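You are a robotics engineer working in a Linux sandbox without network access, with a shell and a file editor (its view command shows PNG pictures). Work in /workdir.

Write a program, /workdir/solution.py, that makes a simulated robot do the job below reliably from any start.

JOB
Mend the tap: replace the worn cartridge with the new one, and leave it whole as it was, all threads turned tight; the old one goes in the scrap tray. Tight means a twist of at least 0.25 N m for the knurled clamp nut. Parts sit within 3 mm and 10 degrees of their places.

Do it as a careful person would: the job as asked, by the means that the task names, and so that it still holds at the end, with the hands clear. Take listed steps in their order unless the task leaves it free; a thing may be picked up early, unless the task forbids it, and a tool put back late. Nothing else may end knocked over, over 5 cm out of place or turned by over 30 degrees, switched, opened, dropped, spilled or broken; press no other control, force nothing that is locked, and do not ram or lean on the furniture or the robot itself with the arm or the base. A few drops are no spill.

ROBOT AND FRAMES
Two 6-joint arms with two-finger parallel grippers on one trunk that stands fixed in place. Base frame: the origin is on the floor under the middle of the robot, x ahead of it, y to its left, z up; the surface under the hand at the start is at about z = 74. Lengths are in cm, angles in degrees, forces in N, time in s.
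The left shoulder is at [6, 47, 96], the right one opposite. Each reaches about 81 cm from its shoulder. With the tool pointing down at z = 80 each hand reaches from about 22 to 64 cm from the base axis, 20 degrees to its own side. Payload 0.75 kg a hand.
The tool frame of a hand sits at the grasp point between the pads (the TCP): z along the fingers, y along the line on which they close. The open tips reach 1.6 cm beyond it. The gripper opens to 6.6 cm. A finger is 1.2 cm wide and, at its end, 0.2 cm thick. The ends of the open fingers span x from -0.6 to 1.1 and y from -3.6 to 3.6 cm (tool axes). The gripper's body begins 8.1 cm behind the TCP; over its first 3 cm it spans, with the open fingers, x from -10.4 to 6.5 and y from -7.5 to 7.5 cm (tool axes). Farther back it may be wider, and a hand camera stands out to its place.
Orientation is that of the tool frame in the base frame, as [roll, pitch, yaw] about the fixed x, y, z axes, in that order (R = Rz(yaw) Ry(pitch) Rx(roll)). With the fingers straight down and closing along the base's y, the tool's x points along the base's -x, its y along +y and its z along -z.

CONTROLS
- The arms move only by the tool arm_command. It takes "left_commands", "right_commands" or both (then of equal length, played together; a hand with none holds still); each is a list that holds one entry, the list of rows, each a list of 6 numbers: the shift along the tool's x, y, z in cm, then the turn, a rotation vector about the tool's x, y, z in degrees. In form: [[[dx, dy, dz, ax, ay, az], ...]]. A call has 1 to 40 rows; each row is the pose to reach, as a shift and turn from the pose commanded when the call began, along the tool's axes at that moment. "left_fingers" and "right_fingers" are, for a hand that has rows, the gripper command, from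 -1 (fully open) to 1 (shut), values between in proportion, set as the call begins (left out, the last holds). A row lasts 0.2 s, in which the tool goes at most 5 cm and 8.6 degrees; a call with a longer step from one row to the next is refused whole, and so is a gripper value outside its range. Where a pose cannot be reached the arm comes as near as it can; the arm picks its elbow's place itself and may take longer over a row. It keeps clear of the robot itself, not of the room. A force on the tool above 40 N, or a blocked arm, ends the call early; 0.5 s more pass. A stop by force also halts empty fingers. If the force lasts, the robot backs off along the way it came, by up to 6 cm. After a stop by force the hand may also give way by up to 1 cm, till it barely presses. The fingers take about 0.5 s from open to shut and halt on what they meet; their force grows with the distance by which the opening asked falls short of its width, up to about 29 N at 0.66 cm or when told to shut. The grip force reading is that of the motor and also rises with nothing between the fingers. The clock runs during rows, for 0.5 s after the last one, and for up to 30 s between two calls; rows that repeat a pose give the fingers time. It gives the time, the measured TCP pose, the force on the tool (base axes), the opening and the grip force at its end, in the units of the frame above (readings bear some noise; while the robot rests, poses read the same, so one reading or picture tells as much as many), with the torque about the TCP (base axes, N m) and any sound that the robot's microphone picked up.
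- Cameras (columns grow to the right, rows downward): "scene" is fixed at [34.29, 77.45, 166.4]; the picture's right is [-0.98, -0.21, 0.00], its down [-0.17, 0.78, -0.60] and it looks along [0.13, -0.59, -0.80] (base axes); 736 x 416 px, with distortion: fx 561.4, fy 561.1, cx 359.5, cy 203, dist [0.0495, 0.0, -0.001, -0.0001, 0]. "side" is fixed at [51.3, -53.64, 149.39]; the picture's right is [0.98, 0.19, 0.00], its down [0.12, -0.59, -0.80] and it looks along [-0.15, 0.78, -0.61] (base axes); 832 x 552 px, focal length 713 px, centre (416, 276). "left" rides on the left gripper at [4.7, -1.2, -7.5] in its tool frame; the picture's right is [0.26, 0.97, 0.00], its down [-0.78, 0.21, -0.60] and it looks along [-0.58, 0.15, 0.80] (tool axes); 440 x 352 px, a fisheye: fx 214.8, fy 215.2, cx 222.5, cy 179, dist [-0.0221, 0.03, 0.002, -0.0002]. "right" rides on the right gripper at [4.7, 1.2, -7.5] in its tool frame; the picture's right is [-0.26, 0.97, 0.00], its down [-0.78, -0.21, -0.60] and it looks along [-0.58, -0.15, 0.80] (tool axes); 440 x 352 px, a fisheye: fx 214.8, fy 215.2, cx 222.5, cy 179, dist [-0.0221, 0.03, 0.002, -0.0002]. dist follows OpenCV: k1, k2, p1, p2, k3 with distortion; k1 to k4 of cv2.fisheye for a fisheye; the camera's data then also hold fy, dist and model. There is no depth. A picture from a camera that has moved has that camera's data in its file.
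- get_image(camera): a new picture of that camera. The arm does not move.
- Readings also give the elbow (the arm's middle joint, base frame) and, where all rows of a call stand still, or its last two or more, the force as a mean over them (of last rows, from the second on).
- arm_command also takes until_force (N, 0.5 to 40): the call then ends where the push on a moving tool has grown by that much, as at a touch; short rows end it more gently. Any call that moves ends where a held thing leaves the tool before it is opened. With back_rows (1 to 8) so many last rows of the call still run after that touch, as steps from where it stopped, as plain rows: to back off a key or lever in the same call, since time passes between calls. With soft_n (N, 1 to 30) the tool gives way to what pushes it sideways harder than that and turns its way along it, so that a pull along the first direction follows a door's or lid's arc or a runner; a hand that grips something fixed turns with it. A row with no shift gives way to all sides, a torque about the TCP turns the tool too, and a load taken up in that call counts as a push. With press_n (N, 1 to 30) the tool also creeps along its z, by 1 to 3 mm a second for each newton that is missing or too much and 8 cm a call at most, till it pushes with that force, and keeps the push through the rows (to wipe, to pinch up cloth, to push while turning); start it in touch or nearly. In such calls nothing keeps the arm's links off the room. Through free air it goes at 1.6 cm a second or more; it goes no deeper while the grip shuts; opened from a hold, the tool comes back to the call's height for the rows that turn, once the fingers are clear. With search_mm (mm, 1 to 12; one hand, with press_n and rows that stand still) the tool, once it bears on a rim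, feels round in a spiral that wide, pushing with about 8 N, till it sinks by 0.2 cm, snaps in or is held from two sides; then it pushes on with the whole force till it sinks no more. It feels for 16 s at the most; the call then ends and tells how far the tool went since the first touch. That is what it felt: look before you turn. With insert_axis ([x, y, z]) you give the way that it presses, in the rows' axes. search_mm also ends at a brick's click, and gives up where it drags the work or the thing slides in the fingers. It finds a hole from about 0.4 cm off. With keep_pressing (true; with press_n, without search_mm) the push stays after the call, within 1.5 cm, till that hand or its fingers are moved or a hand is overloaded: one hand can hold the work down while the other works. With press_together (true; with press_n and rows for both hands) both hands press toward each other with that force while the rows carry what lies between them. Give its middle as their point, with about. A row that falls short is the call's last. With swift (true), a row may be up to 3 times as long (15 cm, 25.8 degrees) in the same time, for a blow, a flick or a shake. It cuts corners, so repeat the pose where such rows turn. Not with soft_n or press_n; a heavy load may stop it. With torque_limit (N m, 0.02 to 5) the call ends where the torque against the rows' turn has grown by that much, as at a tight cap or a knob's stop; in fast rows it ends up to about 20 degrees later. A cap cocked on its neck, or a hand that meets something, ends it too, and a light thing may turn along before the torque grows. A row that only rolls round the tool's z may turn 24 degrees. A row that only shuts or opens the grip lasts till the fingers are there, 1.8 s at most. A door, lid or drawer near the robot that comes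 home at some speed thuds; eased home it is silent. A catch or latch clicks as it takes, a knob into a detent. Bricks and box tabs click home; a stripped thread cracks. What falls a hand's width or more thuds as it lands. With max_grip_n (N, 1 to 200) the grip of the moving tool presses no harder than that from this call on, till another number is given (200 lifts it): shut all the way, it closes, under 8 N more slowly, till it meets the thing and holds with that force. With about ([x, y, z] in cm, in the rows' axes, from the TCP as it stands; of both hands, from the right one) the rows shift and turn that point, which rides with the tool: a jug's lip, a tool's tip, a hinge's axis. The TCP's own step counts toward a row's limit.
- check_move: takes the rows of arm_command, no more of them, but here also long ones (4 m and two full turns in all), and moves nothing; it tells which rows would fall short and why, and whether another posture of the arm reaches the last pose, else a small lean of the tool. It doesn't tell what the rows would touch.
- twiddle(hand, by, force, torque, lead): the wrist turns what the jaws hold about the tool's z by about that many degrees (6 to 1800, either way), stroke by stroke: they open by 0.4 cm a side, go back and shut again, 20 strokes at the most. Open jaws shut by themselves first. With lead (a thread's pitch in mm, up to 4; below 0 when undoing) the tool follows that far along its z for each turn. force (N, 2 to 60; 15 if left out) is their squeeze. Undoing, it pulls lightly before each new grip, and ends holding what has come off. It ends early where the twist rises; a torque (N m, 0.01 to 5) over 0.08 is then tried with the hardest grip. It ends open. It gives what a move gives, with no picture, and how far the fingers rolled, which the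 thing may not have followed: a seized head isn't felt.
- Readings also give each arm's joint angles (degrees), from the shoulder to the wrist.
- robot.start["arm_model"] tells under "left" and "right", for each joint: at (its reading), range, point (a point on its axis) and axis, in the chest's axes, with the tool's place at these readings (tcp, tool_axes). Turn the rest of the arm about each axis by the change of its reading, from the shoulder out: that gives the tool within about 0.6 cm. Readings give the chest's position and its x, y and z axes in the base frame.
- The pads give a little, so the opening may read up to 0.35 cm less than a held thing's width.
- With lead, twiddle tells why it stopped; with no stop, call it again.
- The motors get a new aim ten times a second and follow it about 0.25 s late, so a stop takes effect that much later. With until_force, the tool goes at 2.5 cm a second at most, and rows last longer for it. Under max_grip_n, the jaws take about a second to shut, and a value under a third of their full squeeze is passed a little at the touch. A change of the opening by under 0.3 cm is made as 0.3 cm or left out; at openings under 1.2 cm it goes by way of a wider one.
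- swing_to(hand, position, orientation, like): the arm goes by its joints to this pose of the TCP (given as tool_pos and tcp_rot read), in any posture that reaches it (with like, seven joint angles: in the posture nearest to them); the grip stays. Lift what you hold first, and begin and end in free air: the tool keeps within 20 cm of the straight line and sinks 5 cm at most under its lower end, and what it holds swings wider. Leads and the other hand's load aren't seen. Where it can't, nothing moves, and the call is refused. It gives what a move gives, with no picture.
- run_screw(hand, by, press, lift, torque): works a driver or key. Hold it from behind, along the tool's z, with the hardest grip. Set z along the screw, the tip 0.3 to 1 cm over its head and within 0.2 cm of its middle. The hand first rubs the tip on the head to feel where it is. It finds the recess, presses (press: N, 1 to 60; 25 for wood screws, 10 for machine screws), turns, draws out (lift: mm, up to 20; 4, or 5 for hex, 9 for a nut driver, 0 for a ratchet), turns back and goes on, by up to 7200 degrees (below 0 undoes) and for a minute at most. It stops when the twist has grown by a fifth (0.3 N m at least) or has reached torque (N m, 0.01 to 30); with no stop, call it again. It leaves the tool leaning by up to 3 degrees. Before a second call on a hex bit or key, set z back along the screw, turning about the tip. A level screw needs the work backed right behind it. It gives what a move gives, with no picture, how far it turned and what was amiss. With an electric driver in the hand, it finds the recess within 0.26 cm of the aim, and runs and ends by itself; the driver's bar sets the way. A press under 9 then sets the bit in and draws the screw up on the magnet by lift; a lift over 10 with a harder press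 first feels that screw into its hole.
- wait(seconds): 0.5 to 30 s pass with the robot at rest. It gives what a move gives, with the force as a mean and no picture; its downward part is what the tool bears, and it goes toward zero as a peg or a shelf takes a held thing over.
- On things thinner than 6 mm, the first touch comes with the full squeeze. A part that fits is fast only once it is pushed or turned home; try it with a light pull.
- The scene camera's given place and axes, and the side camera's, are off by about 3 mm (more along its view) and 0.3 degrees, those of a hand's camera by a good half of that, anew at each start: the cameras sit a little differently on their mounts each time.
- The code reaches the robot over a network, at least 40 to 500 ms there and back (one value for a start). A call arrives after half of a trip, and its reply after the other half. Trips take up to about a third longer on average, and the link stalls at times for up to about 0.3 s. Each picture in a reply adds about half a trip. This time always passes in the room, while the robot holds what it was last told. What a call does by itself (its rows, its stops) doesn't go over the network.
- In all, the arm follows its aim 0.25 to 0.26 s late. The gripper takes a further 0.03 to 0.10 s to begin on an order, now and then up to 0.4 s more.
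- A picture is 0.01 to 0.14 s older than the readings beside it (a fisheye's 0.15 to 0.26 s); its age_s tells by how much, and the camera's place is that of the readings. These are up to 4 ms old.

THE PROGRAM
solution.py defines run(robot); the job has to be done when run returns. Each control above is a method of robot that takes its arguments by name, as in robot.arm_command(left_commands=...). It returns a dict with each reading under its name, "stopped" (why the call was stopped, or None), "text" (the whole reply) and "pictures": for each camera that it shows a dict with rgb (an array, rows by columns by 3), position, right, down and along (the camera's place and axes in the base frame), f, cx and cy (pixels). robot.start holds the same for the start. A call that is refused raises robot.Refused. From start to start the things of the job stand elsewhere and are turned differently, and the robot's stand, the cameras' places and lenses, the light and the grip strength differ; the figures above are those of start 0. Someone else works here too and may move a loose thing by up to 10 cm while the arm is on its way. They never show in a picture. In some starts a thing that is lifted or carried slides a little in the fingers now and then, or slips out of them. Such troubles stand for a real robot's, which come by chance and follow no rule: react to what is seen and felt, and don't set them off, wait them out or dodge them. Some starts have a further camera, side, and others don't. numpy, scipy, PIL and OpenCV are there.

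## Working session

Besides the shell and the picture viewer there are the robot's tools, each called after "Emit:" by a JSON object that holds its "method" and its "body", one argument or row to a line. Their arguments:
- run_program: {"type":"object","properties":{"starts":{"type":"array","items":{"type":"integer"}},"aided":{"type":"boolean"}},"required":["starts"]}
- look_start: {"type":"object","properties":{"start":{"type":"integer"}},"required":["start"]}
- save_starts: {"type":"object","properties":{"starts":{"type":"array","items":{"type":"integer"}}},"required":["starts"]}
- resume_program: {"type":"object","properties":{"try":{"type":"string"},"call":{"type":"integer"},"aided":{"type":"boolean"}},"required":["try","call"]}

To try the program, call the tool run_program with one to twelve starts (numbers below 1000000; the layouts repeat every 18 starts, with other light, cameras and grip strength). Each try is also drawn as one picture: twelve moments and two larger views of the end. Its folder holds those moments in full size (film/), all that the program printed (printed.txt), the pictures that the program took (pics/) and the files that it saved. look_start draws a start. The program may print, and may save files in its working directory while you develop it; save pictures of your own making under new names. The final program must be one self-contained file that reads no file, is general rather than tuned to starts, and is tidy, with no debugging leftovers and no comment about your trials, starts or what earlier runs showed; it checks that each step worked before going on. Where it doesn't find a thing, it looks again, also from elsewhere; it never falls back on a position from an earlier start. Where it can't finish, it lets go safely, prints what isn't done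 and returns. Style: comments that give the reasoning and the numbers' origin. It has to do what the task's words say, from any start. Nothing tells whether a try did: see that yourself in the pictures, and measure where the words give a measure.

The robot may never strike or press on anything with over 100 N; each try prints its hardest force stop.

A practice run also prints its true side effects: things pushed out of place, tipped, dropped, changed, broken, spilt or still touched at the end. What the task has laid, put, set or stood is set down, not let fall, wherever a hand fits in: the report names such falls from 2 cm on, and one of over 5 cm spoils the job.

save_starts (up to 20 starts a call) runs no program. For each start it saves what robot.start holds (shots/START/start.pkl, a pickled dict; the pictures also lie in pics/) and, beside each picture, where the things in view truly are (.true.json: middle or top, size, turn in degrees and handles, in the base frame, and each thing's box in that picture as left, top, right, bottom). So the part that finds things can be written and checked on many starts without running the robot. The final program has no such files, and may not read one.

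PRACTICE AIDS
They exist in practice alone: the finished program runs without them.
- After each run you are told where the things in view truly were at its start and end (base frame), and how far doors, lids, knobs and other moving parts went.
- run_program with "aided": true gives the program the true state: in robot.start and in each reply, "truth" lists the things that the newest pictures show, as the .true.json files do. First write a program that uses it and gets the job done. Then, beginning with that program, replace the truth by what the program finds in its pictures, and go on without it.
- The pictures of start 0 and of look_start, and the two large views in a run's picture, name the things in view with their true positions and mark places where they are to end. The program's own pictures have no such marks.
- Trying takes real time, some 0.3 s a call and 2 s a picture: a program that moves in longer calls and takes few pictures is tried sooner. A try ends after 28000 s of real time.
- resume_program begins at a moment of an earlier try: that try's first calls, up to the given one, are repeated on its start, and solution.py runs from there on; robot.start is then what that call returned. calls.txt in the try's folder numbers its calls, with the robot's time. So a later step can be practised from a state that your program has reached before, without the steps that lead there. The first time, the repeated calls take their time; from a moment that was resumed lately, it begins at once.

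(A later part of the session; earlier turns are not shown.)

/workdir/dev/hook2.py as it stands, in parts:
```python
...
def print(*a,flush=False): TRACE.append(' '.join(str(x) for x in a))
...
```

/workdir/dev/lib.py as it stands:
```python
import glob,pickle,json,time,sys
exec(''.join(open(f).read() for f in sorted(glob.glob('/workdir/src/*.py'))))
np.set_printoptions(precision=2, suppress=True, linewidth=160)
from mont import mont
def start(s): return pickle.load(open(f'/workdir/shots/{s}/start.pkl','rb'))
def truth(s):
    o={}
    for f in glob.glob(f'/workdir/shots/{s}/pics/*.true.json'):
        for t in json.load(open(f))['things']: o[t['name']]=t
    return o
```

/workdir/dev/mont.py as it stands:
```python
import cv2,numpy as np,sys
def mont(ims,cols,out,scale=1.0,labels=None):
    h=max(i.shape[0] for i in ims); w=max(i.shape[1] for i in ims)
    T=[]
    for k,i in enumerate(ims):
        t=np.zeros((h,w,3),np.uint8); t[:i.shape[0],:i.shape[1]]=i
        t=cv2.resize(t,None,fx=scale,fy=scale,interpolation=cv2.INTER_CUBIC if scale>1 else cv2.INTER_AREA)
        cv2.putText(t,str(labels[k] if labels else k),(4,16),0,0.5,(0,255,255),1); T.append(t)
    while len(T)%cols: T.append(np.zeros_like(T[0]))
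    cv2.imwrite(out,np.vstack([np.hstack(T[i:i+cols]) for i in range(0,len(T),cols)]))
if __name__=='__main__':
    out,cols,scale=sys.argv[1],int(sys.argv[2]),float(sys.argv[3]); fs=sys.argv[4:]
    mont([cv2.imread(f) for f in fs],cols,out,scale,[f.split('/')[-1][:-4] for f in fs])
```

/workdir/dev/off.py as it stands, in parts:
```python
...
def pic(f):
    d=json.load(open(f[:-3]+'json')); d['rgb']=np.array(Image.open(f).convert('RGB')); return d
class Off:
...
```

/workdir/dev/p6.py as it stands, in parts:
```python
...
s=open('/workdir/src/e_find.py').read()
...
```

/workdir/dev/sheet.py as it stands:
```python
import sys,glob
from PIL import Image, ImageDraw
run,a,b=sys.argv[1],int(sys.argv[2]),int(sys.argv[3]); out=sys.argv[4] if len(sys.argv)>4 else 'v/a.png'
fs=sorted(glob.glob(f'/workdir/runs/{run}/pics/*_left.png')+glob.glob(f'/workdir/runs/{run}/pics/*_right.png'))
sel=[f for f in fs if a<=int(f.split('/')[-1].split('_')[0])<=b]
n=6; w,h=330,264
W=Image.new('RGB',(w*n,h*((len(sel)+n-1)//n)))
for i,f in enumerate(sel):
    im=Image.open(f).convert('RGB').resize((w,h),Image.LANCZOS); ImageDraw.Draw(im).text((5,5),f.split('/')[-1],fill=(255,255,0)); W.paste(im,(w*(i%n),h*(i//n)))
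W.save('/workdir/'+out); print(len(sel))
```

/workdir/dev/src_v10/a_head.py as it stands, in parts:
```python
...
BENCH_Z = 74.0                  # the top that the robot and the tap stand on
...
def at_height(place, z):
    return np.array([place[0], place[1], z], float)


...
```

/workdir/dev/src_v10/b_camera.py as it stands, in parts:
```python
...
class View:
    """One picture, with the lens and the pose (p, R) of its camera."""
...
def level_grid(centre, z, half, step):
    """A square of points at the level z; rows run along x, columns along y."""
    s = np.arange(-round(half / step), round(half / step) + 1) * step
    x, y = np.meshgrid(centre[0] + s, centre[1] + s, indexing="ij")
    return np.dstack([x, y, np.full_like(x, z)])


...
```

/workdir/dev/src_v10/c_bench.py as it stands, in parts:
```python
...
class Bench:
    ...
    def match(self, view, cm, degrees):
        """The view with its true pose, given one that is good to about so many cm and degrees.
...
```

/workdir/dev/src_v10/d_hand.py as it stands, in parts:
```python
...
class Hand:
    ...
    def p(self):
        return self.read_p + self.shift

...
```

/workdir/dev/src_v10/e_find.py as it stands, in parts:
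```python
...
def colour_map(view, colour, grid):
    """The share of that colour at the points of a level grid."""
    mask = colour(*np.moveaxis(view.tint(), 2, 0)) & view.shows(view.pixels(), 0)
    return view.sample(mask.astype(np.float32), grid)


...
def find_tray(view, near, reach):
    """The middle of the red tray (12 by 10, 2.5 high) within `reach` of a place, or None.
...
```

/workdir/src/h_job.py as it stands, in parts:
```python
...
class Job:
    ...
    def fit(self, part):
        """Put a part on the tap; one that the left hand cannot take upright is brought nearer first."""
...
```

View /workdir/v/a.png

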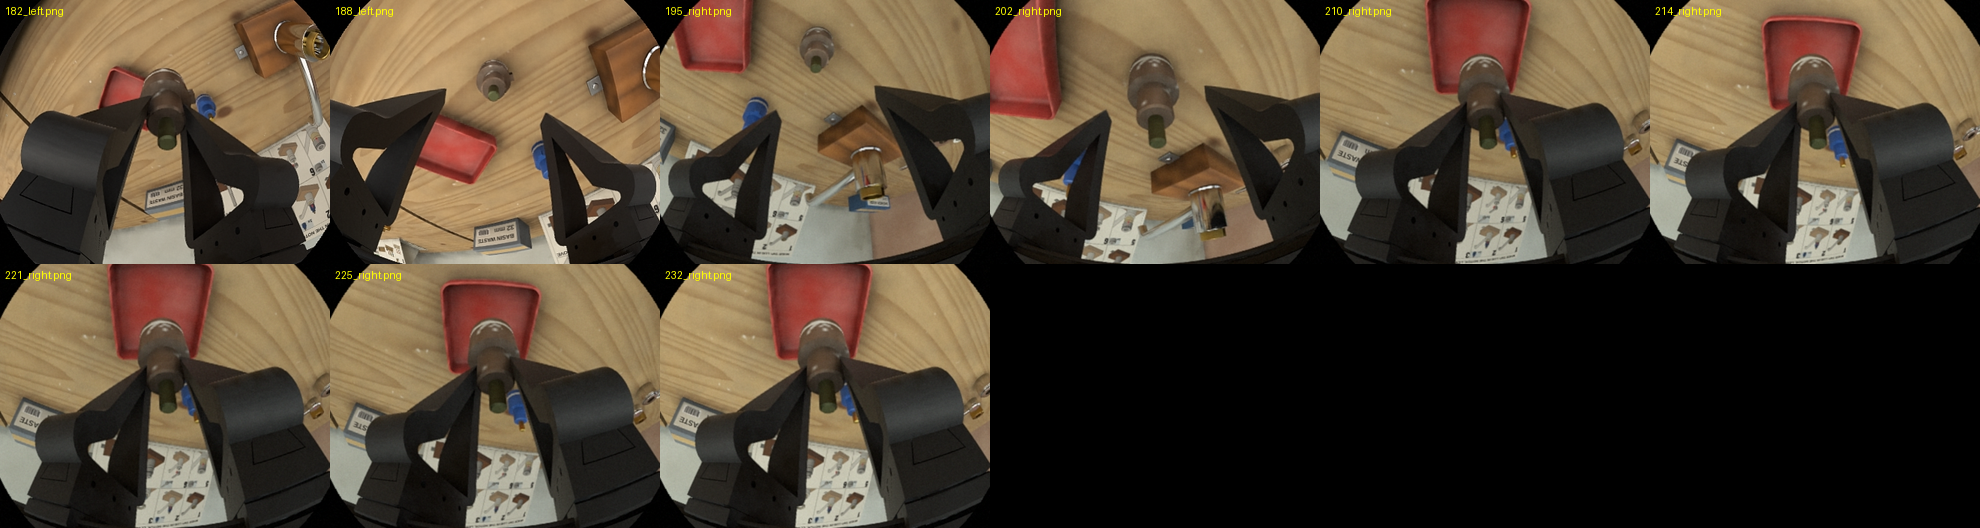

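View /workdir/v/b.png

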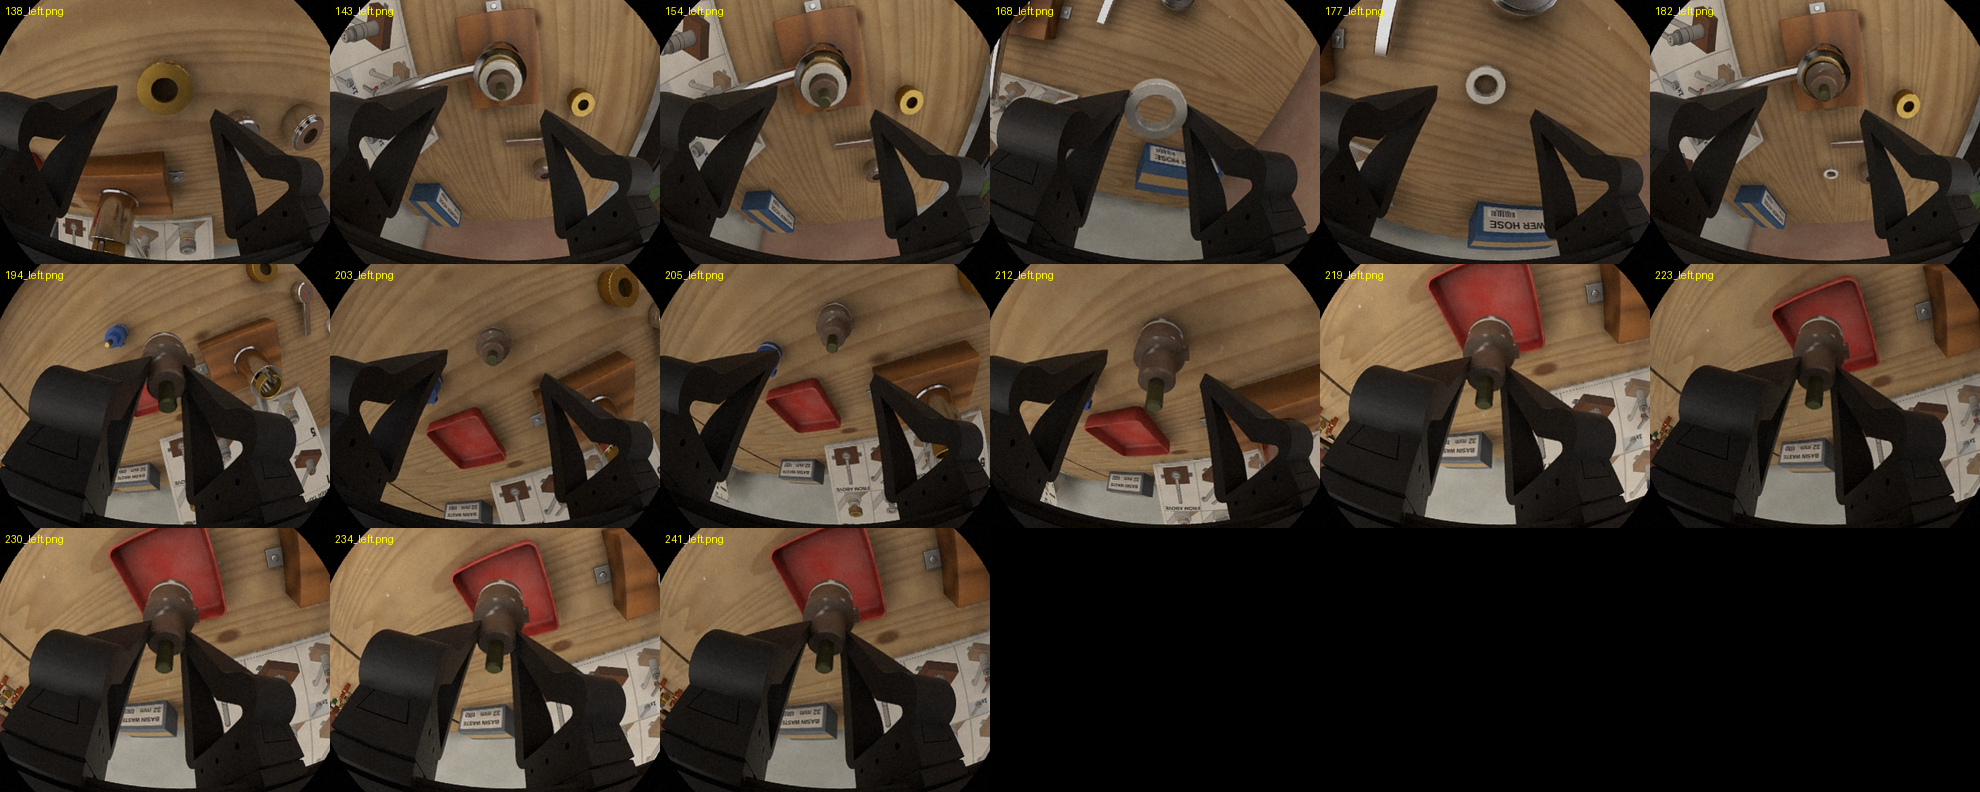

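```bash
cd /workdir/dev; cat data.py | head -20; cat > t1.py <<'EOF'
from off import *
for run,ns,tray in (('050_start96',(195,210,214,221,225,232),(45.3,-6.5)),('050_start105',(203,205,219,223,230,234,241),(52.1,4.1))):
    o=Off(run); print(run,'tap',o.tap,'scene tray',find_tray(o.scene,np.array([48,0,74.]),32),'true',tray)
    ims=[]
    for n in ns:
        v,sc=o.b.match(View(pic(o.files[n])),1.5,3)
        near=at_height(tray,74); cell=.25
        grid=level_grid(near,BENCH_Z+1.5,19,cell); a,b=colour_map(v,is_tray,grid),colour_map(v,is_wood,grid)
        print(n,'score %.2f'%sc,find_tray(v,near,11),'red area',a.sum()/16)
        ims.append(np.dstack([b*0,b*200,a*255]).astype(np.uint8))
    cv2.imwrite('/workdir/v/%s.png'%run,cv2.resize(np.hstack(ims),None,fx=1.7,fy=1.7))
a,b=[cv2.imread('/workdir/v/%s.png'%r) for r in ('050_start96','050_start105')]
cv2.imwrite('/workdir/v/a.png',np.vstack([np.pad(a,((0,0),(0,b.shape[1]-a.shape[1]),(0,0))),b]))
EOF
python3 t1.py
```

```text
from lib import *
KEY={'ring':'pressure ring','nut':'knurled clamp nut','shroud':'chrome shroud','lever':'tap lever','worn':'worn cartridge','new':'new cartridge'}
def load(r): return pickle.load(open(glob.glob('/workdir/runs/'+r+'*')[0]+'/log.pkl','rb'))
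def view(l): return View(l['pic']).placed(l['cp'],l['cR'])
def true_foot(l,k):
    t=[t for t in (l['truth'] or []) if t['name']==KEY[k]]
    if not t: return None,None
    t=t[0]; c=np.array(t['centre'],float); H={'ring':1,'nut':2.6,'shroud':3.7,'lever':2.6}.get(k,7.3)
    if k=='lever': c=c-3.55*heading(t['yaw']+90)
    if k in('new','worn'): c=c-0.15*heading(t['yaw']-90)
    return at_height(c,sum(t['foot_top_z'])/2-H/2),t
def draw(v,part,foot,R,sc=4,half=None,col=(0,255,0)):
    pts,_=part.outline(v,foot,R,48); uv=v.project(foot+pts@R.T); c=(uv.max(0)+uv.min(0))/2; half=int((uv.max(0)-uv.min(0)).max()/2+8)
    sc=180/half; M=np.array([[sc,0,180-sc*c[0]],[0,sc,180-sc*c[1]]])
    im=cv2.warpAffine(np.ascontiguousarray(v.rgb[...,::-1]),M,(360,360),flags=cv2.INTER_CUBIC)
    for p in uv: cv2.circle(im,tuple(((p-c)*sc+180).round().astype(int)),1,col,-1)
    return im
050_start96 tap [48.53 25.28 74.  ] scene tray [45.   -5.95 74.  ] true (45.3, -6.5)
195 score 0.94 [46.39 -5.91 74.  ] red area 79.6311
210 score 0.96 [42.9  -7.32 74.  ] red area 93.50336
214 score 0.97 None red area 81.59515
221 score 0.96 [42.78 -7.33 74.  ] red area 93.591064
225 score 0.96 None red area 81.68445
232 score 0.97 [42.65 -7.4  74.  ] red area 93.67273
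050_start105 tap [54.39 24.63 74.  ] scene tray [52.62  3.38 74.  ] true (52.1, 4.1)
203 score 0.93 [52.89  3.33 74.  ] red area 131.03925
205 score 0.92 [52.98  3.17 74.  ] red area 136.96552
219 score 0.94 [49.53  4.35 74.  ] red area 87.75903
223 score 0.93 None red area 75.79608
230 score 0.94 [49.57  4.51 74.  ] red area 86.450134
234 score 0.93 None red area 76.364136
241 score 0.94 [49.48  4.62 74.  ] red area 84.83887
```

View /workdir/v/a.png

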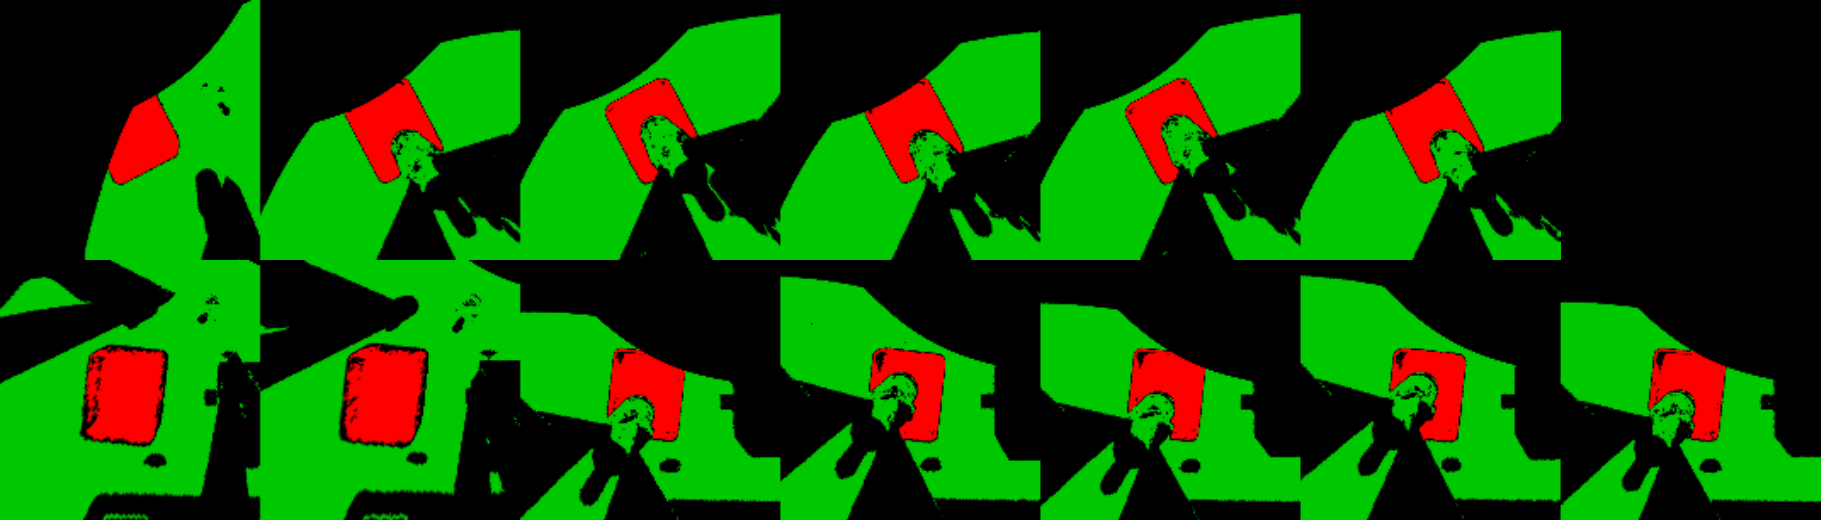

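```bash
cd /workdir/dev; ls ../runs/050_start101/pics | grep png | tr '\n' ' '; python3 sheet.py 050_start101 80 300; sed -n 105,175p ../runs/050_start101/calls.txt | tr '\n' ';'
```

```text
000_left.png 000_right.png 000_scene.png 000_side.png 004_scene.png 007_left.png 011_left.png 015_left.png 019_left.png 023_left.png 027_left.png 031_left.png 042_left.png 050_left.png 056_left.png 072_left.png 082_left.png 087_left.png 089_left.png 130_left.png 140_left.png 144_left.png 168_left.png 181_left.png 206_left.png 229_left.png 241_left.png 254_left.png 266_left.png 13
105 239.5 s arm_command;106 240.5 s swing_to;107 244.5 s arm_command;108 245.6 s swing_to;109 246.9 s arm_command;110 248.9 s arm_command;111 249.3 s get_image;112 252.8 s arm_command;113 257.2 s arm_command;114 258.8 s arm_command;115 259.1 s get_image;116 261.4 s arm_command;117 262.6 s arm_command;118 263.8 s arm_command;119 265.0 s arm_command;120 266.2 s arm_command;121 267.4 s arm_command;122 268.6 s arm_command;123 271.4 s arm_command;124 273.0 s arm_command;125 274.0 s swing_to;126 275.2 s arm_command;127 282.0 s arm_command;128 283.0 s swing_to;129 289.8 s arm_command;130 290.9 s swing_to;131 297.6 s arm_command;132 298.7 s swing_to;133 301.1 s arm_command;134 302.9 s arm_command;135 304.1 s arm_command;136 304.4 s get_image;137 314.7 s arm_command;138 315.9 s arm_command;139 317.1 s arm_command;140 318.3 s arm_command;141 319.5 s arm_command;142 320.7 s arm_command;143 321.9 s arm_command;144 325.7 s arm_command;145 327.1 s arm_command;146 328.9 s arm_command;147 330.1 s arm_command;148 330.4 s get_image;149 332.3 s arm_command;150 333.5 s arm_command;151 334.7 s arm_command;152 335.9 s arm_command;153 337.1 s arm_command;154 338.4 s arm_command;155 339.6 s arm_command;156 340.8 s arm_command;157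 343.4 s arm_command;158 344.8 s arm_command;159 345.8 s swing_to;160 347.0 s arm_command;161 353.8 s arm_command;162 354.8 s swing_to;163 361.6 s arm_command;164 362.6 s swing_to;165 369.4 s arm_command;166 370.4 s swing_to;167 373.1 s arm_command;168 374.9 s arm_command;169 376.1 s arm_command;170 376.4 s get_image;171 378.2 s arm_command;172 379.4 s arm_command;173 380.6 s arm_command;174 381.8 s arm_command;175 383.0 s arm_command;
```

View /workdir/v/a.png

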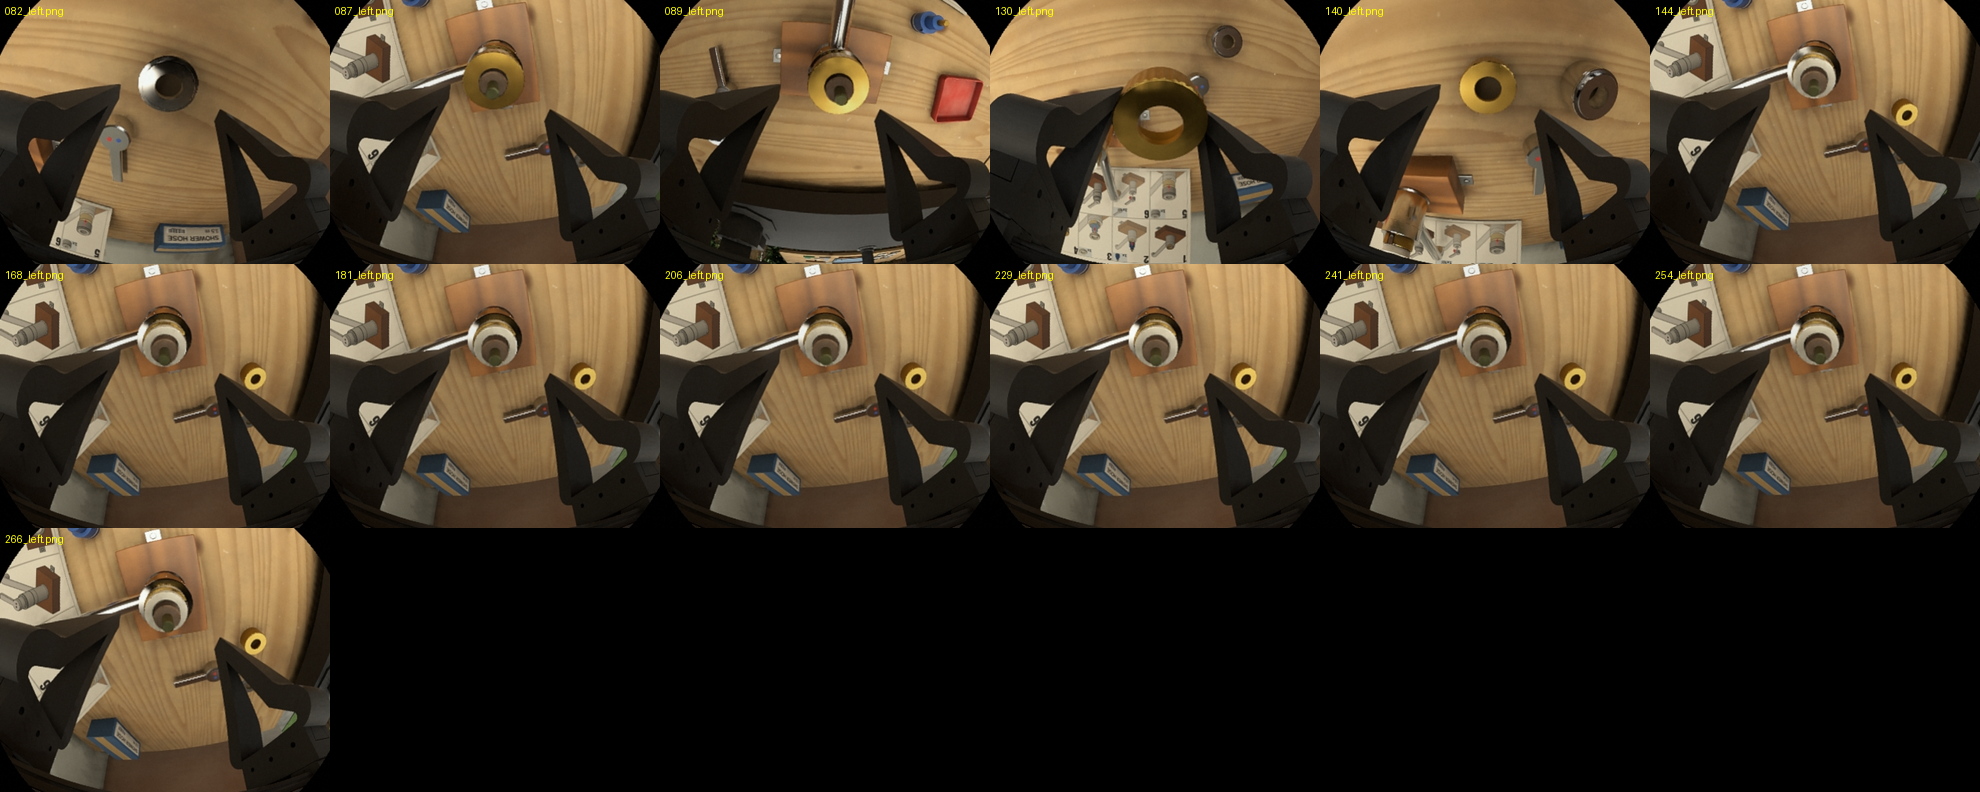

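```bash
cd /workdir/dev; cat > t2.py <<'EOF'
from off import *
for run,ns in (('050_start101',((56,Shroud),(87,Nut),(89,Nut),(144,Ring),(168,Ring),(181,Ring),(206,Ring),(229,Ring),(266,Ring))),('050_start105',((87,Nut),(143,Ring),(154,Ring),(182,WornCartridge)))):
    o=Off(run); print(run,'tap',o.tap)
    for n,P in ns:
        v,sc=o.b.match(View(pic(o.files[n])),1.5,3); p=P()
        q,f,R=p.fit(v,at_height(o.tap,p.seat_z),np.eye(3),.3,1.2,2)
        print(n,p.name,'score %.2f q %.2f'%(sc,q),f-at_height(o.tap,p.seat_z),'cam',v.p)
EOF
python3 t2.py; cat lib.py | head -20; grep -h -A8 "^> take_off pressure" ../runs/04[4589]*/trace.txt | grep -E "grip left|fit .* pressure|press 30" | cut -c1-190 | head -120
```

```text
050_start101 tap [49.24 25.18 74.  ]
56 shroud score 0.95 q 0.71 [-0.04  0.21 -0.58] cam [48.17 21.62 99.75]
87 clamp nut score 0.96 q 0.84 [-0.05  0.24 -0.53] cam [47.93 21.64 99.67]
89 clamp nut score 0.97 q 0.82 [-0.15  0.01 -0.69] cam [53.29 26.65 99.46]
144 pressure ring score 0.96 q 0.72 [-0.13  0.27 -0.48] cam [ 47.83  21.49 100.6 ]
168 pressure ring score 0.96 q 0.61 [-0.04  0.22 -0.49] cam [ 48.33  21.04 100.22]
181 pressure ring score 0.96 q 0.73 [-0.08  0.25 -0.54] cam [ 48.38  20.98 100.2 ]
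206 pressure ring score 0.96 q 0.66 [-0.06  0.2  -0.53] cam [ 48.4   21.01 100.24]
229 pressure ring score 0.96 q 0.70 [-0.05  0.2  -0.42] cam [ 48.42  20.97 100.25]
266 pressure ring score 0.96 q 0.67 [-0.03  0.21 -0.53] cam [ 48.42  20.83 100.21]
050_start105 tap [54.39 24.63 74.  ]
87 clamp nut score 0.90 q 0.68 [-0.05  0.08  0.23] cam [ 53.6   20.08 100.16]
143 pressure ring score 0.89 q 0.75 [-0.14  0.03  0.3 ] cam [ 53.66  20.22 101.46]
154 pressure ring score 0.89 q 0.72 [-0.13  0.03  0.3 ] cam [ 53.45  20.19 100.28]
182 worn cartridge score 0.89 q 0.86 [-0.14  0.03  0.51] cam [ 53.37  20.34 101.43]
import glob,pickle,json,time,sys
exec(''.join(open(f).read() for f in sorted(glob.glob('/workdir/src/*.py'))))
np.set_printoptions(precision=2, suppress=True, linewidth=160)
from mont import mont
def start(s): return pickle.load(open(f'/workdir/shots/{s}/start.pkl','rb'))
def truth(s):
    o={}
    for f in glob.glob(f'/workdir/shots/{s}/pics/*.true.json'):
        for t in json.load(open(f))['things']: o[t['name']]=t
    return o
    fit 33 pressure q 0.70 [54.27 20.37 86.7 ] d [-0.09  0.01  0.1 ] tilt 0.3 yaw -0.0 T [53.9, 20.0] y-91 t1 z86.6
    grip left 0 calls 7 w 3.72 j6 92 held [ 0.23 -0.    1.94] F [-1.3  0.4  1.4]
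    press 30 up  4s d [0.01 0.1  4.83] F [-2.4  0.4 -2.7] | anchored d [-0.09  0.03 -0.3 ] F [ 6.7 -4.6  0.5] foot [54.12 20.57 91.13] w 3.72
    fit 34 pressure q 0.69 [46.95 47.62 93.69] d [0.03 0.   0.02] tilt 0.5 yaw -59.3 T [46.4, 47.4] y-150 t2 z93.6
    fit 34 pressure q 0.78 [46.97 47.63 93.64] d [ 0.05  0.01 -0.02] tilt 2.4 yaw -59.3 T [46.4, 47.4] y-150 t2 z93.6
    fit 16 pressure q 0.75 [48.67 15.85 86.69] d [-0.11 -0.05  0.09] tilt 0.4 yaw -0.0 T [48.9, 15.0] y-91 t1 z86.6
    grip left 0 calls 7 w 3.72 j6 90 held [0.26 0.   1.73] F [-1.3 -0.7  2.8]
    press 30 up  4s d [-0.02  0.01  4.42] F [ 1.4 -0.1 -3. ] | anchored d [-0.08  0.08 -0.16] F [ 5.3 -3.7  0.7] foot [48.65 16.01 90.86] w 3.72
    fit 17 pressure q 0.86 [32.78 34.81 93.75] d [-0.06  0.03 -0.05] tilt 0.8 yaw -79.0 T [32.9, 34.2] y-170 t1 z93.7
    fit 17 pressure q 0.87 [32.79 34.8  93.72] d [-0.04  0.03 -0.08] tilt 0.3 yaw -79.0 T [32.9, 34.2] y-170 t1 z93.7
    fit 17 pressure q 0.74 [48.36 24.72 86.7 ] d [-0.09 -0.04  0.1 ] tilt 0.5 yaw -0.0 T [48.9, 25.0] y-87 t1 z86.6
    grip left 0 calls 6 w 3.72 j6 86 held [ 0.28 -0.01  1.71] F [-2.3  1.  -0.6]
    press 30 up  4s d [-0.12  0.11  4.49] F [ 0.4 -0.1 -3.5] | anchored d [ 0.02 -0.02  0.05] F [ 3.  -1.9  1. ] foot [48.17 24.94 91.14] w 3.72
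    fit 18 pressure q 0.50 [48.09 24.9  87.87] d [-0.36  0.14  0.57] tilt 0.3 yaw 0.0 T [48.6, 25.2] y-93 t33 z87.1
    fit 19 pressure q 0.51 [48.23 24.91 88.22] d [-0.21  0.15  0.92] tilt 0.1 yaw 0.0 T [48.6, 25.2] y-93 t33 z87.1
    grip left 0 calls 8 w 2.99 j6 86 held None F [-0.3  0.4  7.4]
    fit 20 pressure q 0.47 [48.42 24.71 86.7 ] d [-0.02 -0.04 -0.6 ] tilt 0.2 yaw 0.0 T [48.6, 25.2] y-91 t33 z87.1
    fit 21 pressure q 0.46 [48.5  24.58 87.21] d [ 0.06 -0.18 -0.09] tilt 0.3 yaw 0.0 T [48.6, 25.2] y-91 t33 z87.1
    fit 22 pressure q 0.49 [48.09 24.8  88.24] d [-0.35  0.04  0.94] tilt 0.6 yaw -0.0 T [48.6, 25.2] y-91 t33 z87.1
    fit 23 pressure q 0.00 [54.18 25.4  74.  ] d [5.73 0.64 0.  ] tilt 0.3 yaw 0.0 T [48.6, 25.2] y-91 t33 z87.1
    fit 16 pressure q 0.72 [48.8  25.61 86.68] d [-0.13  0.    0.08] tilt 0.4 yaw -0.0 T [48.9, 25.0] y-93 t1 z86.6
    grip left 0 calls 7 w 3.68 j6 93 held [ 0.18 -0.    2.  ] F [ 0.2 -0.4  4.2]
    press 30 up  4s d [-0.2   0.01  4.29] F [ 0.8 -0.2 -2.3] | anchored d [0.01 0.03 0.01] F [ 1.3  0.  -0.5] foot [48.59 25.71 90.9 ] w 3.68
    fit 17 pressure q 0.81 [32.88 48.04 94.02] d [ 0.05  0.01 -0.06] tilt 2.3 yaw -61.7 T [32.8, 47.6] y-154 t3 z94.1
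    fit 17 pressure q 0.83 [32.9  48.04 93.99] d [ 0.07  0.01 -0.09] tilt 1.2 yaw -61.6 T [32.8, 47.6] y-154 t3 z94.1
    fit 22 pressure q 0.76 [49.1  14.98 86.81] d [-0.1   0.02  0.21] tilt 0.6 yaw -0.0 T [48.9, 15.1] y-91 t1 z86.6
    grip left 0 calls 6 w 3.74 j6 88 held [ 0.2  -0.02  1.65] F [-1.7  1.7  1.5]
    press 30 up  3s d [-0.03 -0.02  4.3 ] F [ 1.4 -1.7 -2.3] | anchored d [-0.01  0.1  -0.13] F [ 5.4 -4.2  0.8] foot [49.01 15.16 90.77] w 3.74
    fit 23 pressure q 0.75 [48.89 41.16 93.68] d [0.02 0.03 0.04] tilt 0.7 yaw -60.5 T [48.6, 41.3] y-152 t2 z93.5
    fit 23 pressure q 0.80 [48.91 41.16 93.66] d [0.04 0.03 0.02] tilt 1.4 yaw -60.5 T [48.6, 41.3] y-152 t2 z93.5
    fit 27 pressure q 0.70 [48.97 15.38 88.11] d [-0.18  0.02  1.51] tilt 0.5 yaw -0.0 T [48.8, 15.0] y-69 t14 z87.6
    grip left 0 calls 6 w 3.81 j6 95 held [ 0.22 -0.02  1.49] F [-3.7  3.8 -0.1]
    press 30 up  4s d [ 0.05 -0.04  5.11] F [-1.8  1.5 -3.1] | anchored d [-0.11  0.04 -0.23] F [ 6.1 -4.1  1.6] foot [48.94 15.46 92.99] w 3.81
    fit 28 pressure q 0.52 [36.48 25.98 93.86] d [-0.02  0.03 -0.1 ] tilt 1.0 yaw -87.7 T [36.1, 25.8] y-157 t12 z93.4
    fit 28 pressure q 0.61 [36.56 25.99 93.69] d [ 0.06  0.03 -0.28] tilt 3.3 yaw -87.6 T [36.1, 25.8] y-157 t12 z93.4
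    fit 16 pressure q 0.78 [49.26 15.86 86.71] d [-0.1   0.02  0.11] tilt 0.5 yaw -0.0 T [48.9, 15.0] y-91 t1 z86.6
    grip left 0 calls 6 w 3.72 j6 88 held [ 0.28 -0.01  1.61] F [ 2.9 -2.2  2.8]
    press 30 up  3s d [-0.06  0.1   4.39] F [ 0.7 -0.7 -2.6] | anchored d [-0.07  0.07 -0.17] F [ 6.6 -4.1  1.2] foot [49.06 16.12 90.82] w 3.72
    fit 17 pressure q 0.50 [49.17 15.81 88.29] d [-0.19 -0.02  0.99] tilt 0.1 yaw 0.0 T [48.7, 15.2] y-93 t26 z87.3
    fit 18 pressure q 0.59 [49.08 16.03 87.71] d [-0.28  0.19  0.41] tilt 0.2 yaw 0.0 T [48.7, 15.2] y-93 t26 z87.3
    grip left 0 calls 9 w 3.61 j6 88 held [ 0.26 -0.03  1.56] F [-1.   1.   1.6]
    press 30 up  3s d [ 0.08 -0.06  4.7 ] F [-0.2  0.5 -2.6] | anchored d [-0.06  0.05 -0.12] F [ 4.8 -5.   1.9] foot [49.12 16.01 92.29] w 3.61
    fit 19 pressure q 0.38 [36.48 22.14 93.78] d [ 0.01  0.08 -0.03] tilt 1.2 yaw -92.8 T [36.0, 21.2] y174 t26 z93.4
    fit 19 pressure q 0.46 [36.51 21.98 94.35] d [ 0.04 -0.08  0.54] tilt 0.6 yaw -92.8 T [36.0, 21.2] y174 t26 z93.4
    fit 28 pressure q 0.73 [49.21 14.9  86.65] d [-0.33  0.04  0.05] tilt 0.5 yaw -0.0 T [48.9, 15.1] y-56 t1 z86.6
    grip left 0 calls 7 w 3.67 j6 90 held [ 0.34 -0.01  1.8 ] F [-1.7  1.7  0.7]
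    press 30 up  3s d [-0.13  0.06  4.21] F [ 1.2 -1.  -2.5] | anchored d [-0.09  0.02 -0.04] F [ 5.4 -3.9  2.3] foot [49.19 15.02 90.77] w 3.67
    fit 29 pressure q 0.80 [48.97 41.74 93.8 ] d [-0.12  0.04 -0.01] tilt 1.9 yaw -61.1 T [48.6, 42.1] y-117 t3 z93.7
    fit 29 pressure q 0.80 [48.98 41.73 93.78] d [-0.1   0.03 -0.03] tilt 1.5 yaw -61.1 T [48.6, 42.1] y-117 t3 z93.7
    fit 16 pressure q 0.75 [48.69 15.85 86.72] d [-0.11 -0.01  0.12] tilt 0.5 yaw -0.0 T [48.9, 15.0] y-90 t1 z86.6
    grip left 0 calls 6 w 3.72 j6 90 held [ 0.32 -0.01  1.76] F [ 2.4 -1.6  2.5]
    press 30 up  4s d [-0.05  0.01  4.3 ] F [ 0.4 -1.5 -2.3] | anchored d [-0.08  0.07 -0.17] F [ 5.7 -4.1  1. ] foot [48.52 16.04 90.73] w 3.72
    fit 17 pressure q 0.79 [32.74 34.76 93.92] d [ 0.    0.03 -0.07] tilt 0.8 yaw -78.9 T [32.9, 34.2] y-168 t1 z93.9
    fit 17 pressure q 0.86 [32.76 34.75 93.9 ] d [ 0.02  0.01 -0.09] tilt 0.9 yaw -78.9 T [32.9, 34.2] y-168 t1 z93.9
    fit 16 pressure q 0.76 [48.94 24.48 86.74] d [-0.14 -0.05  0.14] tilt 0.6 yaw -0.0 T [48.9, 25.0] y-92 t1 z86.6
    grip left 0 calls 6 w 3.69 j6 92 held [ 0.22 -0.01  1.78] F [-0.5 -0.6  1.9]
    press 30 up  3s d [-0.21  0.13  4.27] F [ 1.1 -0.7 -2.6] | anchored d [-0.02  0.    0.02] F [ 0.7 -0.3 -1.2] foot [48.68 24.76 90.89] w 3.69
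    fit 17 pressure q 0.82 [38.72 32.71 93.86] d [-0.04  0.02  0.04] tilt 0.3 yaw -86.0 T [38.6, 33.1] y-178 t1 z93.8
    fit 17 pressure q 0.82 [38.72 32.71 93.87] d [-0.04  0.02  0.05] tilt 0.2 yaw -86.0 T [38.6, 33.1] y-178 t1 z93.8
    fit 17 pressure q 0.76 [48.29 24.83 86.7 ] d [-0.12 -0.    0.1 ] tilt 0.5 yaw -0.0 T [48.9, 25.1] y-88 t1 z86.6
    grip left 0 calls 7 w 3.72 j6 86 held [ 0.19 -0.01  1.76] F [-1.8  0.9  0.2]
    press 30 up  4s d [-0.17  0.1   4.44] F [ 1.7  0.1 -2.4] | anchored d [0.01 0.01 0.05] F [ 3.6 -1.9  0.3] foot [48.08 25.03 91.09] w 3.72
    fit 18 pressure q 0.44 [48.14 24.98 88.12] d [-0.27  0.14  0.82] tilt 0.1 yaw -0.0 T [48.6, 25.2] y-90 t33 z87.1
    fit 18 pressure q 0.60 [48.05 25.13 88.15] d [-0.35  0.07 -0.48] tilt 15.5 yaw -0.4 T [48.6, 25.2] y-90 t33 z87.1
    fit 18 pressure q 0.55 [48.   25.06 88.27] d [-0.25  0.07 -0.36] tilt 15.8 yaw 0.2 T [48.6, 25.2] y-90 t33 z87.1
    fit 18 pressure q 0.53 [48.05 24.99 88.19] d [-0.13  0.16 -0.44] tilt 10.7 yaw -0.0 T [48.6, 25.2] y-90 t33 z87.1
    fit 18 pressure q 0.50 [48.06 24.82 88.42] d [-0.19  0.14 -0.21] tilt 12.0 yaw -0.5 T [48.6, 25.2] y-90 t33 z87.1
    fit 18 pressure q 0.51 [48.08 24.5  88.76] d [-0.33 -0.11  0.13] tilt 11.3 yaw 0.8 T [48.6, 25.2] y-90 t33 z87.1
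    fit 18 pressure q 0.97 [48.2  24.89 88.42] d [-0.36  0.21 -0.21] tilt 31.8 yaw 5.3 T [48.6, 25.2] y-90 t33 z87.1
    fit 18 pressure q 0.66 [48.23 24.86 88.37] d [-0.39  0.02 -0.26] tilt 19.1 yaw -0.0 T [48.6, 25.2] y-90 t33 z87.1
    fit 17 pressure q 0.76 [49.05 25.15 86.72] d [-0.08  0.01  0.12] tilt 0.5 yaw -0.0 T [48.9, 25.0] y-88 t1 z86.6
    grip left 0 calls 6 w 3.72 j6 84 held [0.29 0.01 1.94] F [-0.2  1.4  3.7]
    press 30 up  3s d [-0.23  0.14  4.39] F [ 1.9 -0.8 -2.6] | anchored d [-0.04  0.02 -0.01] F [ 0.6 -0.3 -0.3] foot [48.73 25.35 90.98] w 3.72
    fit 18 pressure q 0.70 [56.75 54.23 94.48] d [ 0.02 -0.02  0.  ] tilt 1.3 yaw -55.0 T [56.8, 54.2] y-143 t1 z94.5
    fit 18 pressure q 0.74 [56.76 54.25 94.49] d [ 0.03 -0.01  0.  ] tilt 2.8 yaw -55.0 T [56.8, 54.2] y-143 t1 z94.5
    fit 54 pressure q 0.76 [49.12 19.59 86.7 ] d [-0.09 -0.05  0.1 ] tilt 0.4 yaw -0.0 T [48.9, 20.0] y-92 t1 z86.6
    grip left 0 calls 6 w 3.71 j6 91 held [ 0.21 -0.    1.89] F [ 2.3 -1.3  4.8]
    press 30 up  4s d [-0.2   0.1   4.28] F [ 0.4  0.3 -3.3] | anchored d [-0.02  0.02  0.04] F [ 2.5 -1.1 -0.3] foot [48.9  19.82 90.92] w 3.71
    fit 55 pressure q 0.78 [36.45 24.05 93.86] d [-0.03  0.02 -0.03] tilt 0.3 yaw -94.1 T [36.1, 24.5] y174 t1 z93.8
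    fit 55 pressure q 0.82 [36.47 24.04 93.82] d [-0.01  0.01 -0.07] tilt 0.7 yaw -94.1 T [36.1, 24.5] y174 t1 z93.8
    fit 16 pressure q 0.74 [48.83 25.66 86.76] d [-0.11  0.02  0.16] tilt 0.5 yaw -0.0 T [48.9, 25.0] y-93 t1 z86.6
    grip left 0 calls 7 w 3.7 j6 93 held [ 0.31 -0.01  1.83] F [-0.8  0.8  2.6]
    press 30 up  4s d [-0.12  0.08  4.35] F [ 0.9 -0.7 -4.5] | anchored d [0.01 0.03 0.02] F [ 2.9 -1.8  0. ] foot [48.71 25.81 90.97] w 3.7
    fit 17 pressure q 0.84 [32.91 45.92 94.08] d [0.05 0.01 0.01] tilt 2.0 yaw -66.7 T [32.9, 45.4] y-159 t3 z94.0
    fit 17 pressure q 0.89 [32.93 45.92 94.06] d [ 0.07  0.02 -0.01] tilt 1.0 yaw -66.7 T [32.9, 45.4] y-159 t3 z94.0
    fit 65 pressure q 0.73 [48.51 14.75 86.69] d [-0.09  0.05  0.09] tilt 0.5 yaw -0.0 T [48.9, 15.0] y-94 t1 z86.6
    grip left 0 calls 6 w 3.74 j6 87 held [ 0.27 -0.02  1.78] F [-1.2  0.1  3.4]
    press 30 up  3s d [-0.01  0.01  4.31] F [-0.1 -0.3 -2.5] | anchored d [-0.1   0.05 -0.21] F [ 6.1 -5.3  1.1] foot [48.33 14.88 90.7 ] w 3.74
    fit 66 pressure q 0.79 [53.15 41.86 93.6 ] d [ 0.02  0.02 -0.01] tilt 1.0 yaw -59.1 T [53.5, 42.3] y-154 t0 z93.6
    fit 66 pressure q 0.83 [53.18 41.86 93.56] d [ 0.05  0.02 -0.04] tilt 2.5 yaw -59.1 T [53.5, 42.3] y-154 t0 z93.6
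    fit 39 pressure q 0.76 [49.17 14.9  86.81] d [-0.02 -0.04  0.21] tilt 0.6 yaw -0.0 T [49.0, 15.0] y-90 t1 z86.6
    grip left 0 calls 6 w 3.71 j6 88 held [ 0.14 -0.    1.71] F [-4.   2.8  0.3]
    press 30 up  3s d [0.   0.02 4.44] F [ 1.6 -1.4 -3.1] | anchored d [-0.05  0.05  0.04] F [ 0.3  0.  -0.8] foot [49.02 15.1  91.08] w 3.71
    fit 40 pressure q 0.78 [48.85 41.09 93.63] d [0.01 0.01 0.  ] tilt 0.5 yaw -60.3 T [48.5, 41.3] y-150 t1 z93.6
    fit 40 pressure q 0.87 [48.87 41.1  93.61] d [ 0.03  0.02 -0.02] tilt 2.0 yaw -60.3 T [48.5, 41.3] y-150 t1 z93.6
    fit 19 pressure q 0.66 [48.85 25.1  87.96] d [-0.22  0.02  1.36] tilt 0.4 yaw -0.0 T [48.8, 25.1] y-101 t16 z87.5
    grip left 0 calls 5 w 3.82 j6 94 held [ 0.11 -0.01  1.89] F [0.  0.2 1.5]
    press 30 up  4s d [-0.19  0.09  4.43] F [ 0.8  0.4 -2.6] | anchored d [-0.11  0.05 -0.19] F [ 2.6 -1.3 -0.3] foot [48.45 25.3  92.21] w 3.82
    fit 20 pressure q 0.59 [36.82 32.53 93.99] d [ 0.07 -0.02  0.05] tilt 0.9 yaw -87.5 T [36.6, 32.6] y172 t12 z93.8
    fit 20 pressure q 0.64 [36.79 32.52 94.04] d [ 0.04 -0.04  0.1 ] tilt 4.0 yaw -87.5 T [36.6, 32.6] y172 t12 z93.8
    fit 37 pressure q 0.69 [49.06 15.39 86.7 ] d [-0.13  0.    0.1 ] tilt 0.4 yaw -0.0 T [48.9, 15.0] y-86 t1 z86.6
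    grip left 0 calls 6 w 3.7 j6 95 held [0.24 0.   1.68] F [ 3.5 -2.5  5. ]
    press 30 up  4s d [-0.06  0.08  4.41] F [ 0.2  0.9 -2.4] | anchored d [-0.06  0.04 -0.16] F [ 6.2 -4.   1. ] foot [49.04 15.54 90.85] w 3.7
    fit 38 pressure q 0.74 [50.81 41.02 93.52] d [-0.05  0.04 -0.1 ] tilt 0.4 yaw -60.3 T [50.6, 40.9] y-146 t1 z93.5
    fit 38 pressure q 0.81 [50.86 41.01 93.46] d [-0.01  0.03 -0.16] tilt 2.2 yaw -60.3 T [50.6, 40.9] y-146 t1 z93.5
    fit 19 pressure q 0.57 [49.21 14.95 88.03] d [-0.09  0.13  1.43] tilt 0.2 yaw -0.0 T [48.9, 15.1] y-95 t18 z87.5
    grip left 0 calls 6 w 3.82 j6 90 held [ 0.3  -0.01  1.79] F [ 2.1 -1.   1. ]
    press 30 up  4s d [-0.16  0.13  4.42] F [-1.5  0.1 -2.2] | anchored d [-0.02 -0.02  0.03] F [ 5.3 -3.   1.3] foot [48.98 15.08 92.48] w 3.82
    fit 20 pressure q 0.57 [50.98 41.64 93.84] d [0.02 0.01 0.07] tilt 2.1 yaw -60.7 T [50.6, 42.2] y-155 t13 z93.5
    fit 20 pressure q 0.67 [50.95 41.61 93.9 ] d [-0.   -0.02  0.13] tilt 3.1 yaw -60.6 T [50.6, 42.2] y-155 t13 z93.5
    fit 16 pressure q 0.69 [49.72 15.64 86.66] d [-0.09  0.    0.06] tilt 0.3 yaw -0.0 T [49.0, 15.0] y-90 t1 z86.6
    grip left 0 calls 7 w 3.74 j6 91 held [ 0.32 -0.01  1.62] F [-0.8 -0.1  1.8]
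    press 30 up  3s d [-0.06  0.06  4.34] F [ 1.5 -0.4 -2.9] | anchored d [-0.11  0.08 -0.19] F [ 6.  -3.9  0.3] foot [49.49 15.88 90.75] w 3.74
    fit 17 pressure q 0.75 [47.13 43.8  93.85] d [-0.02  0.02 -0.03] tilt 1.5 yaw -59.3 T [46.1, 43.3] y-149 t1 z93.8
    fit 17 pressure q 0.76 [47.16 43.82 93.81] d [ 0.01  0.03 -0.07] tilt 1.8 yaw -59.3 T [46.1, 43.3] y-149 t1 z93.8
    fit 49 pressure q 0.61 [49.63 15.75 88.16] d [-0.18  0.12  0.11] tilt 0.3 yaw 0.2 T [48.8, 15.1] y-92 t19 z87.5
    grip left 0 calls 8 w 3.81 j6 91 held [ 0.32 -0.    1.81] F [ 2.5 -2.1  2.7]
    press 30 up  3s d [-0.02 -0.02  4.79] F [-0.6  0.2 -2.6] | anchored d [-0.04  0.04 -0.05] F [ 4.4 -4.5  1.7] foot [49.52 15.81 92.9 ] w 3.81
    fit 50 pressure q 0.58 [47.09 43.89 93.92] d [0.03 0.05 0.07] tilt 1.6 yaw -59.0 T [46.0, 43.4] y-150 t18 z93.1
    fit 50 pressure q 0.54 [47.33 44.09 93.4 ] d [ 0.27  0.25 -0.45] tilt 1.5 yaw -59.0 T [46.0, 43.4] y-150 t18 z93.1
```

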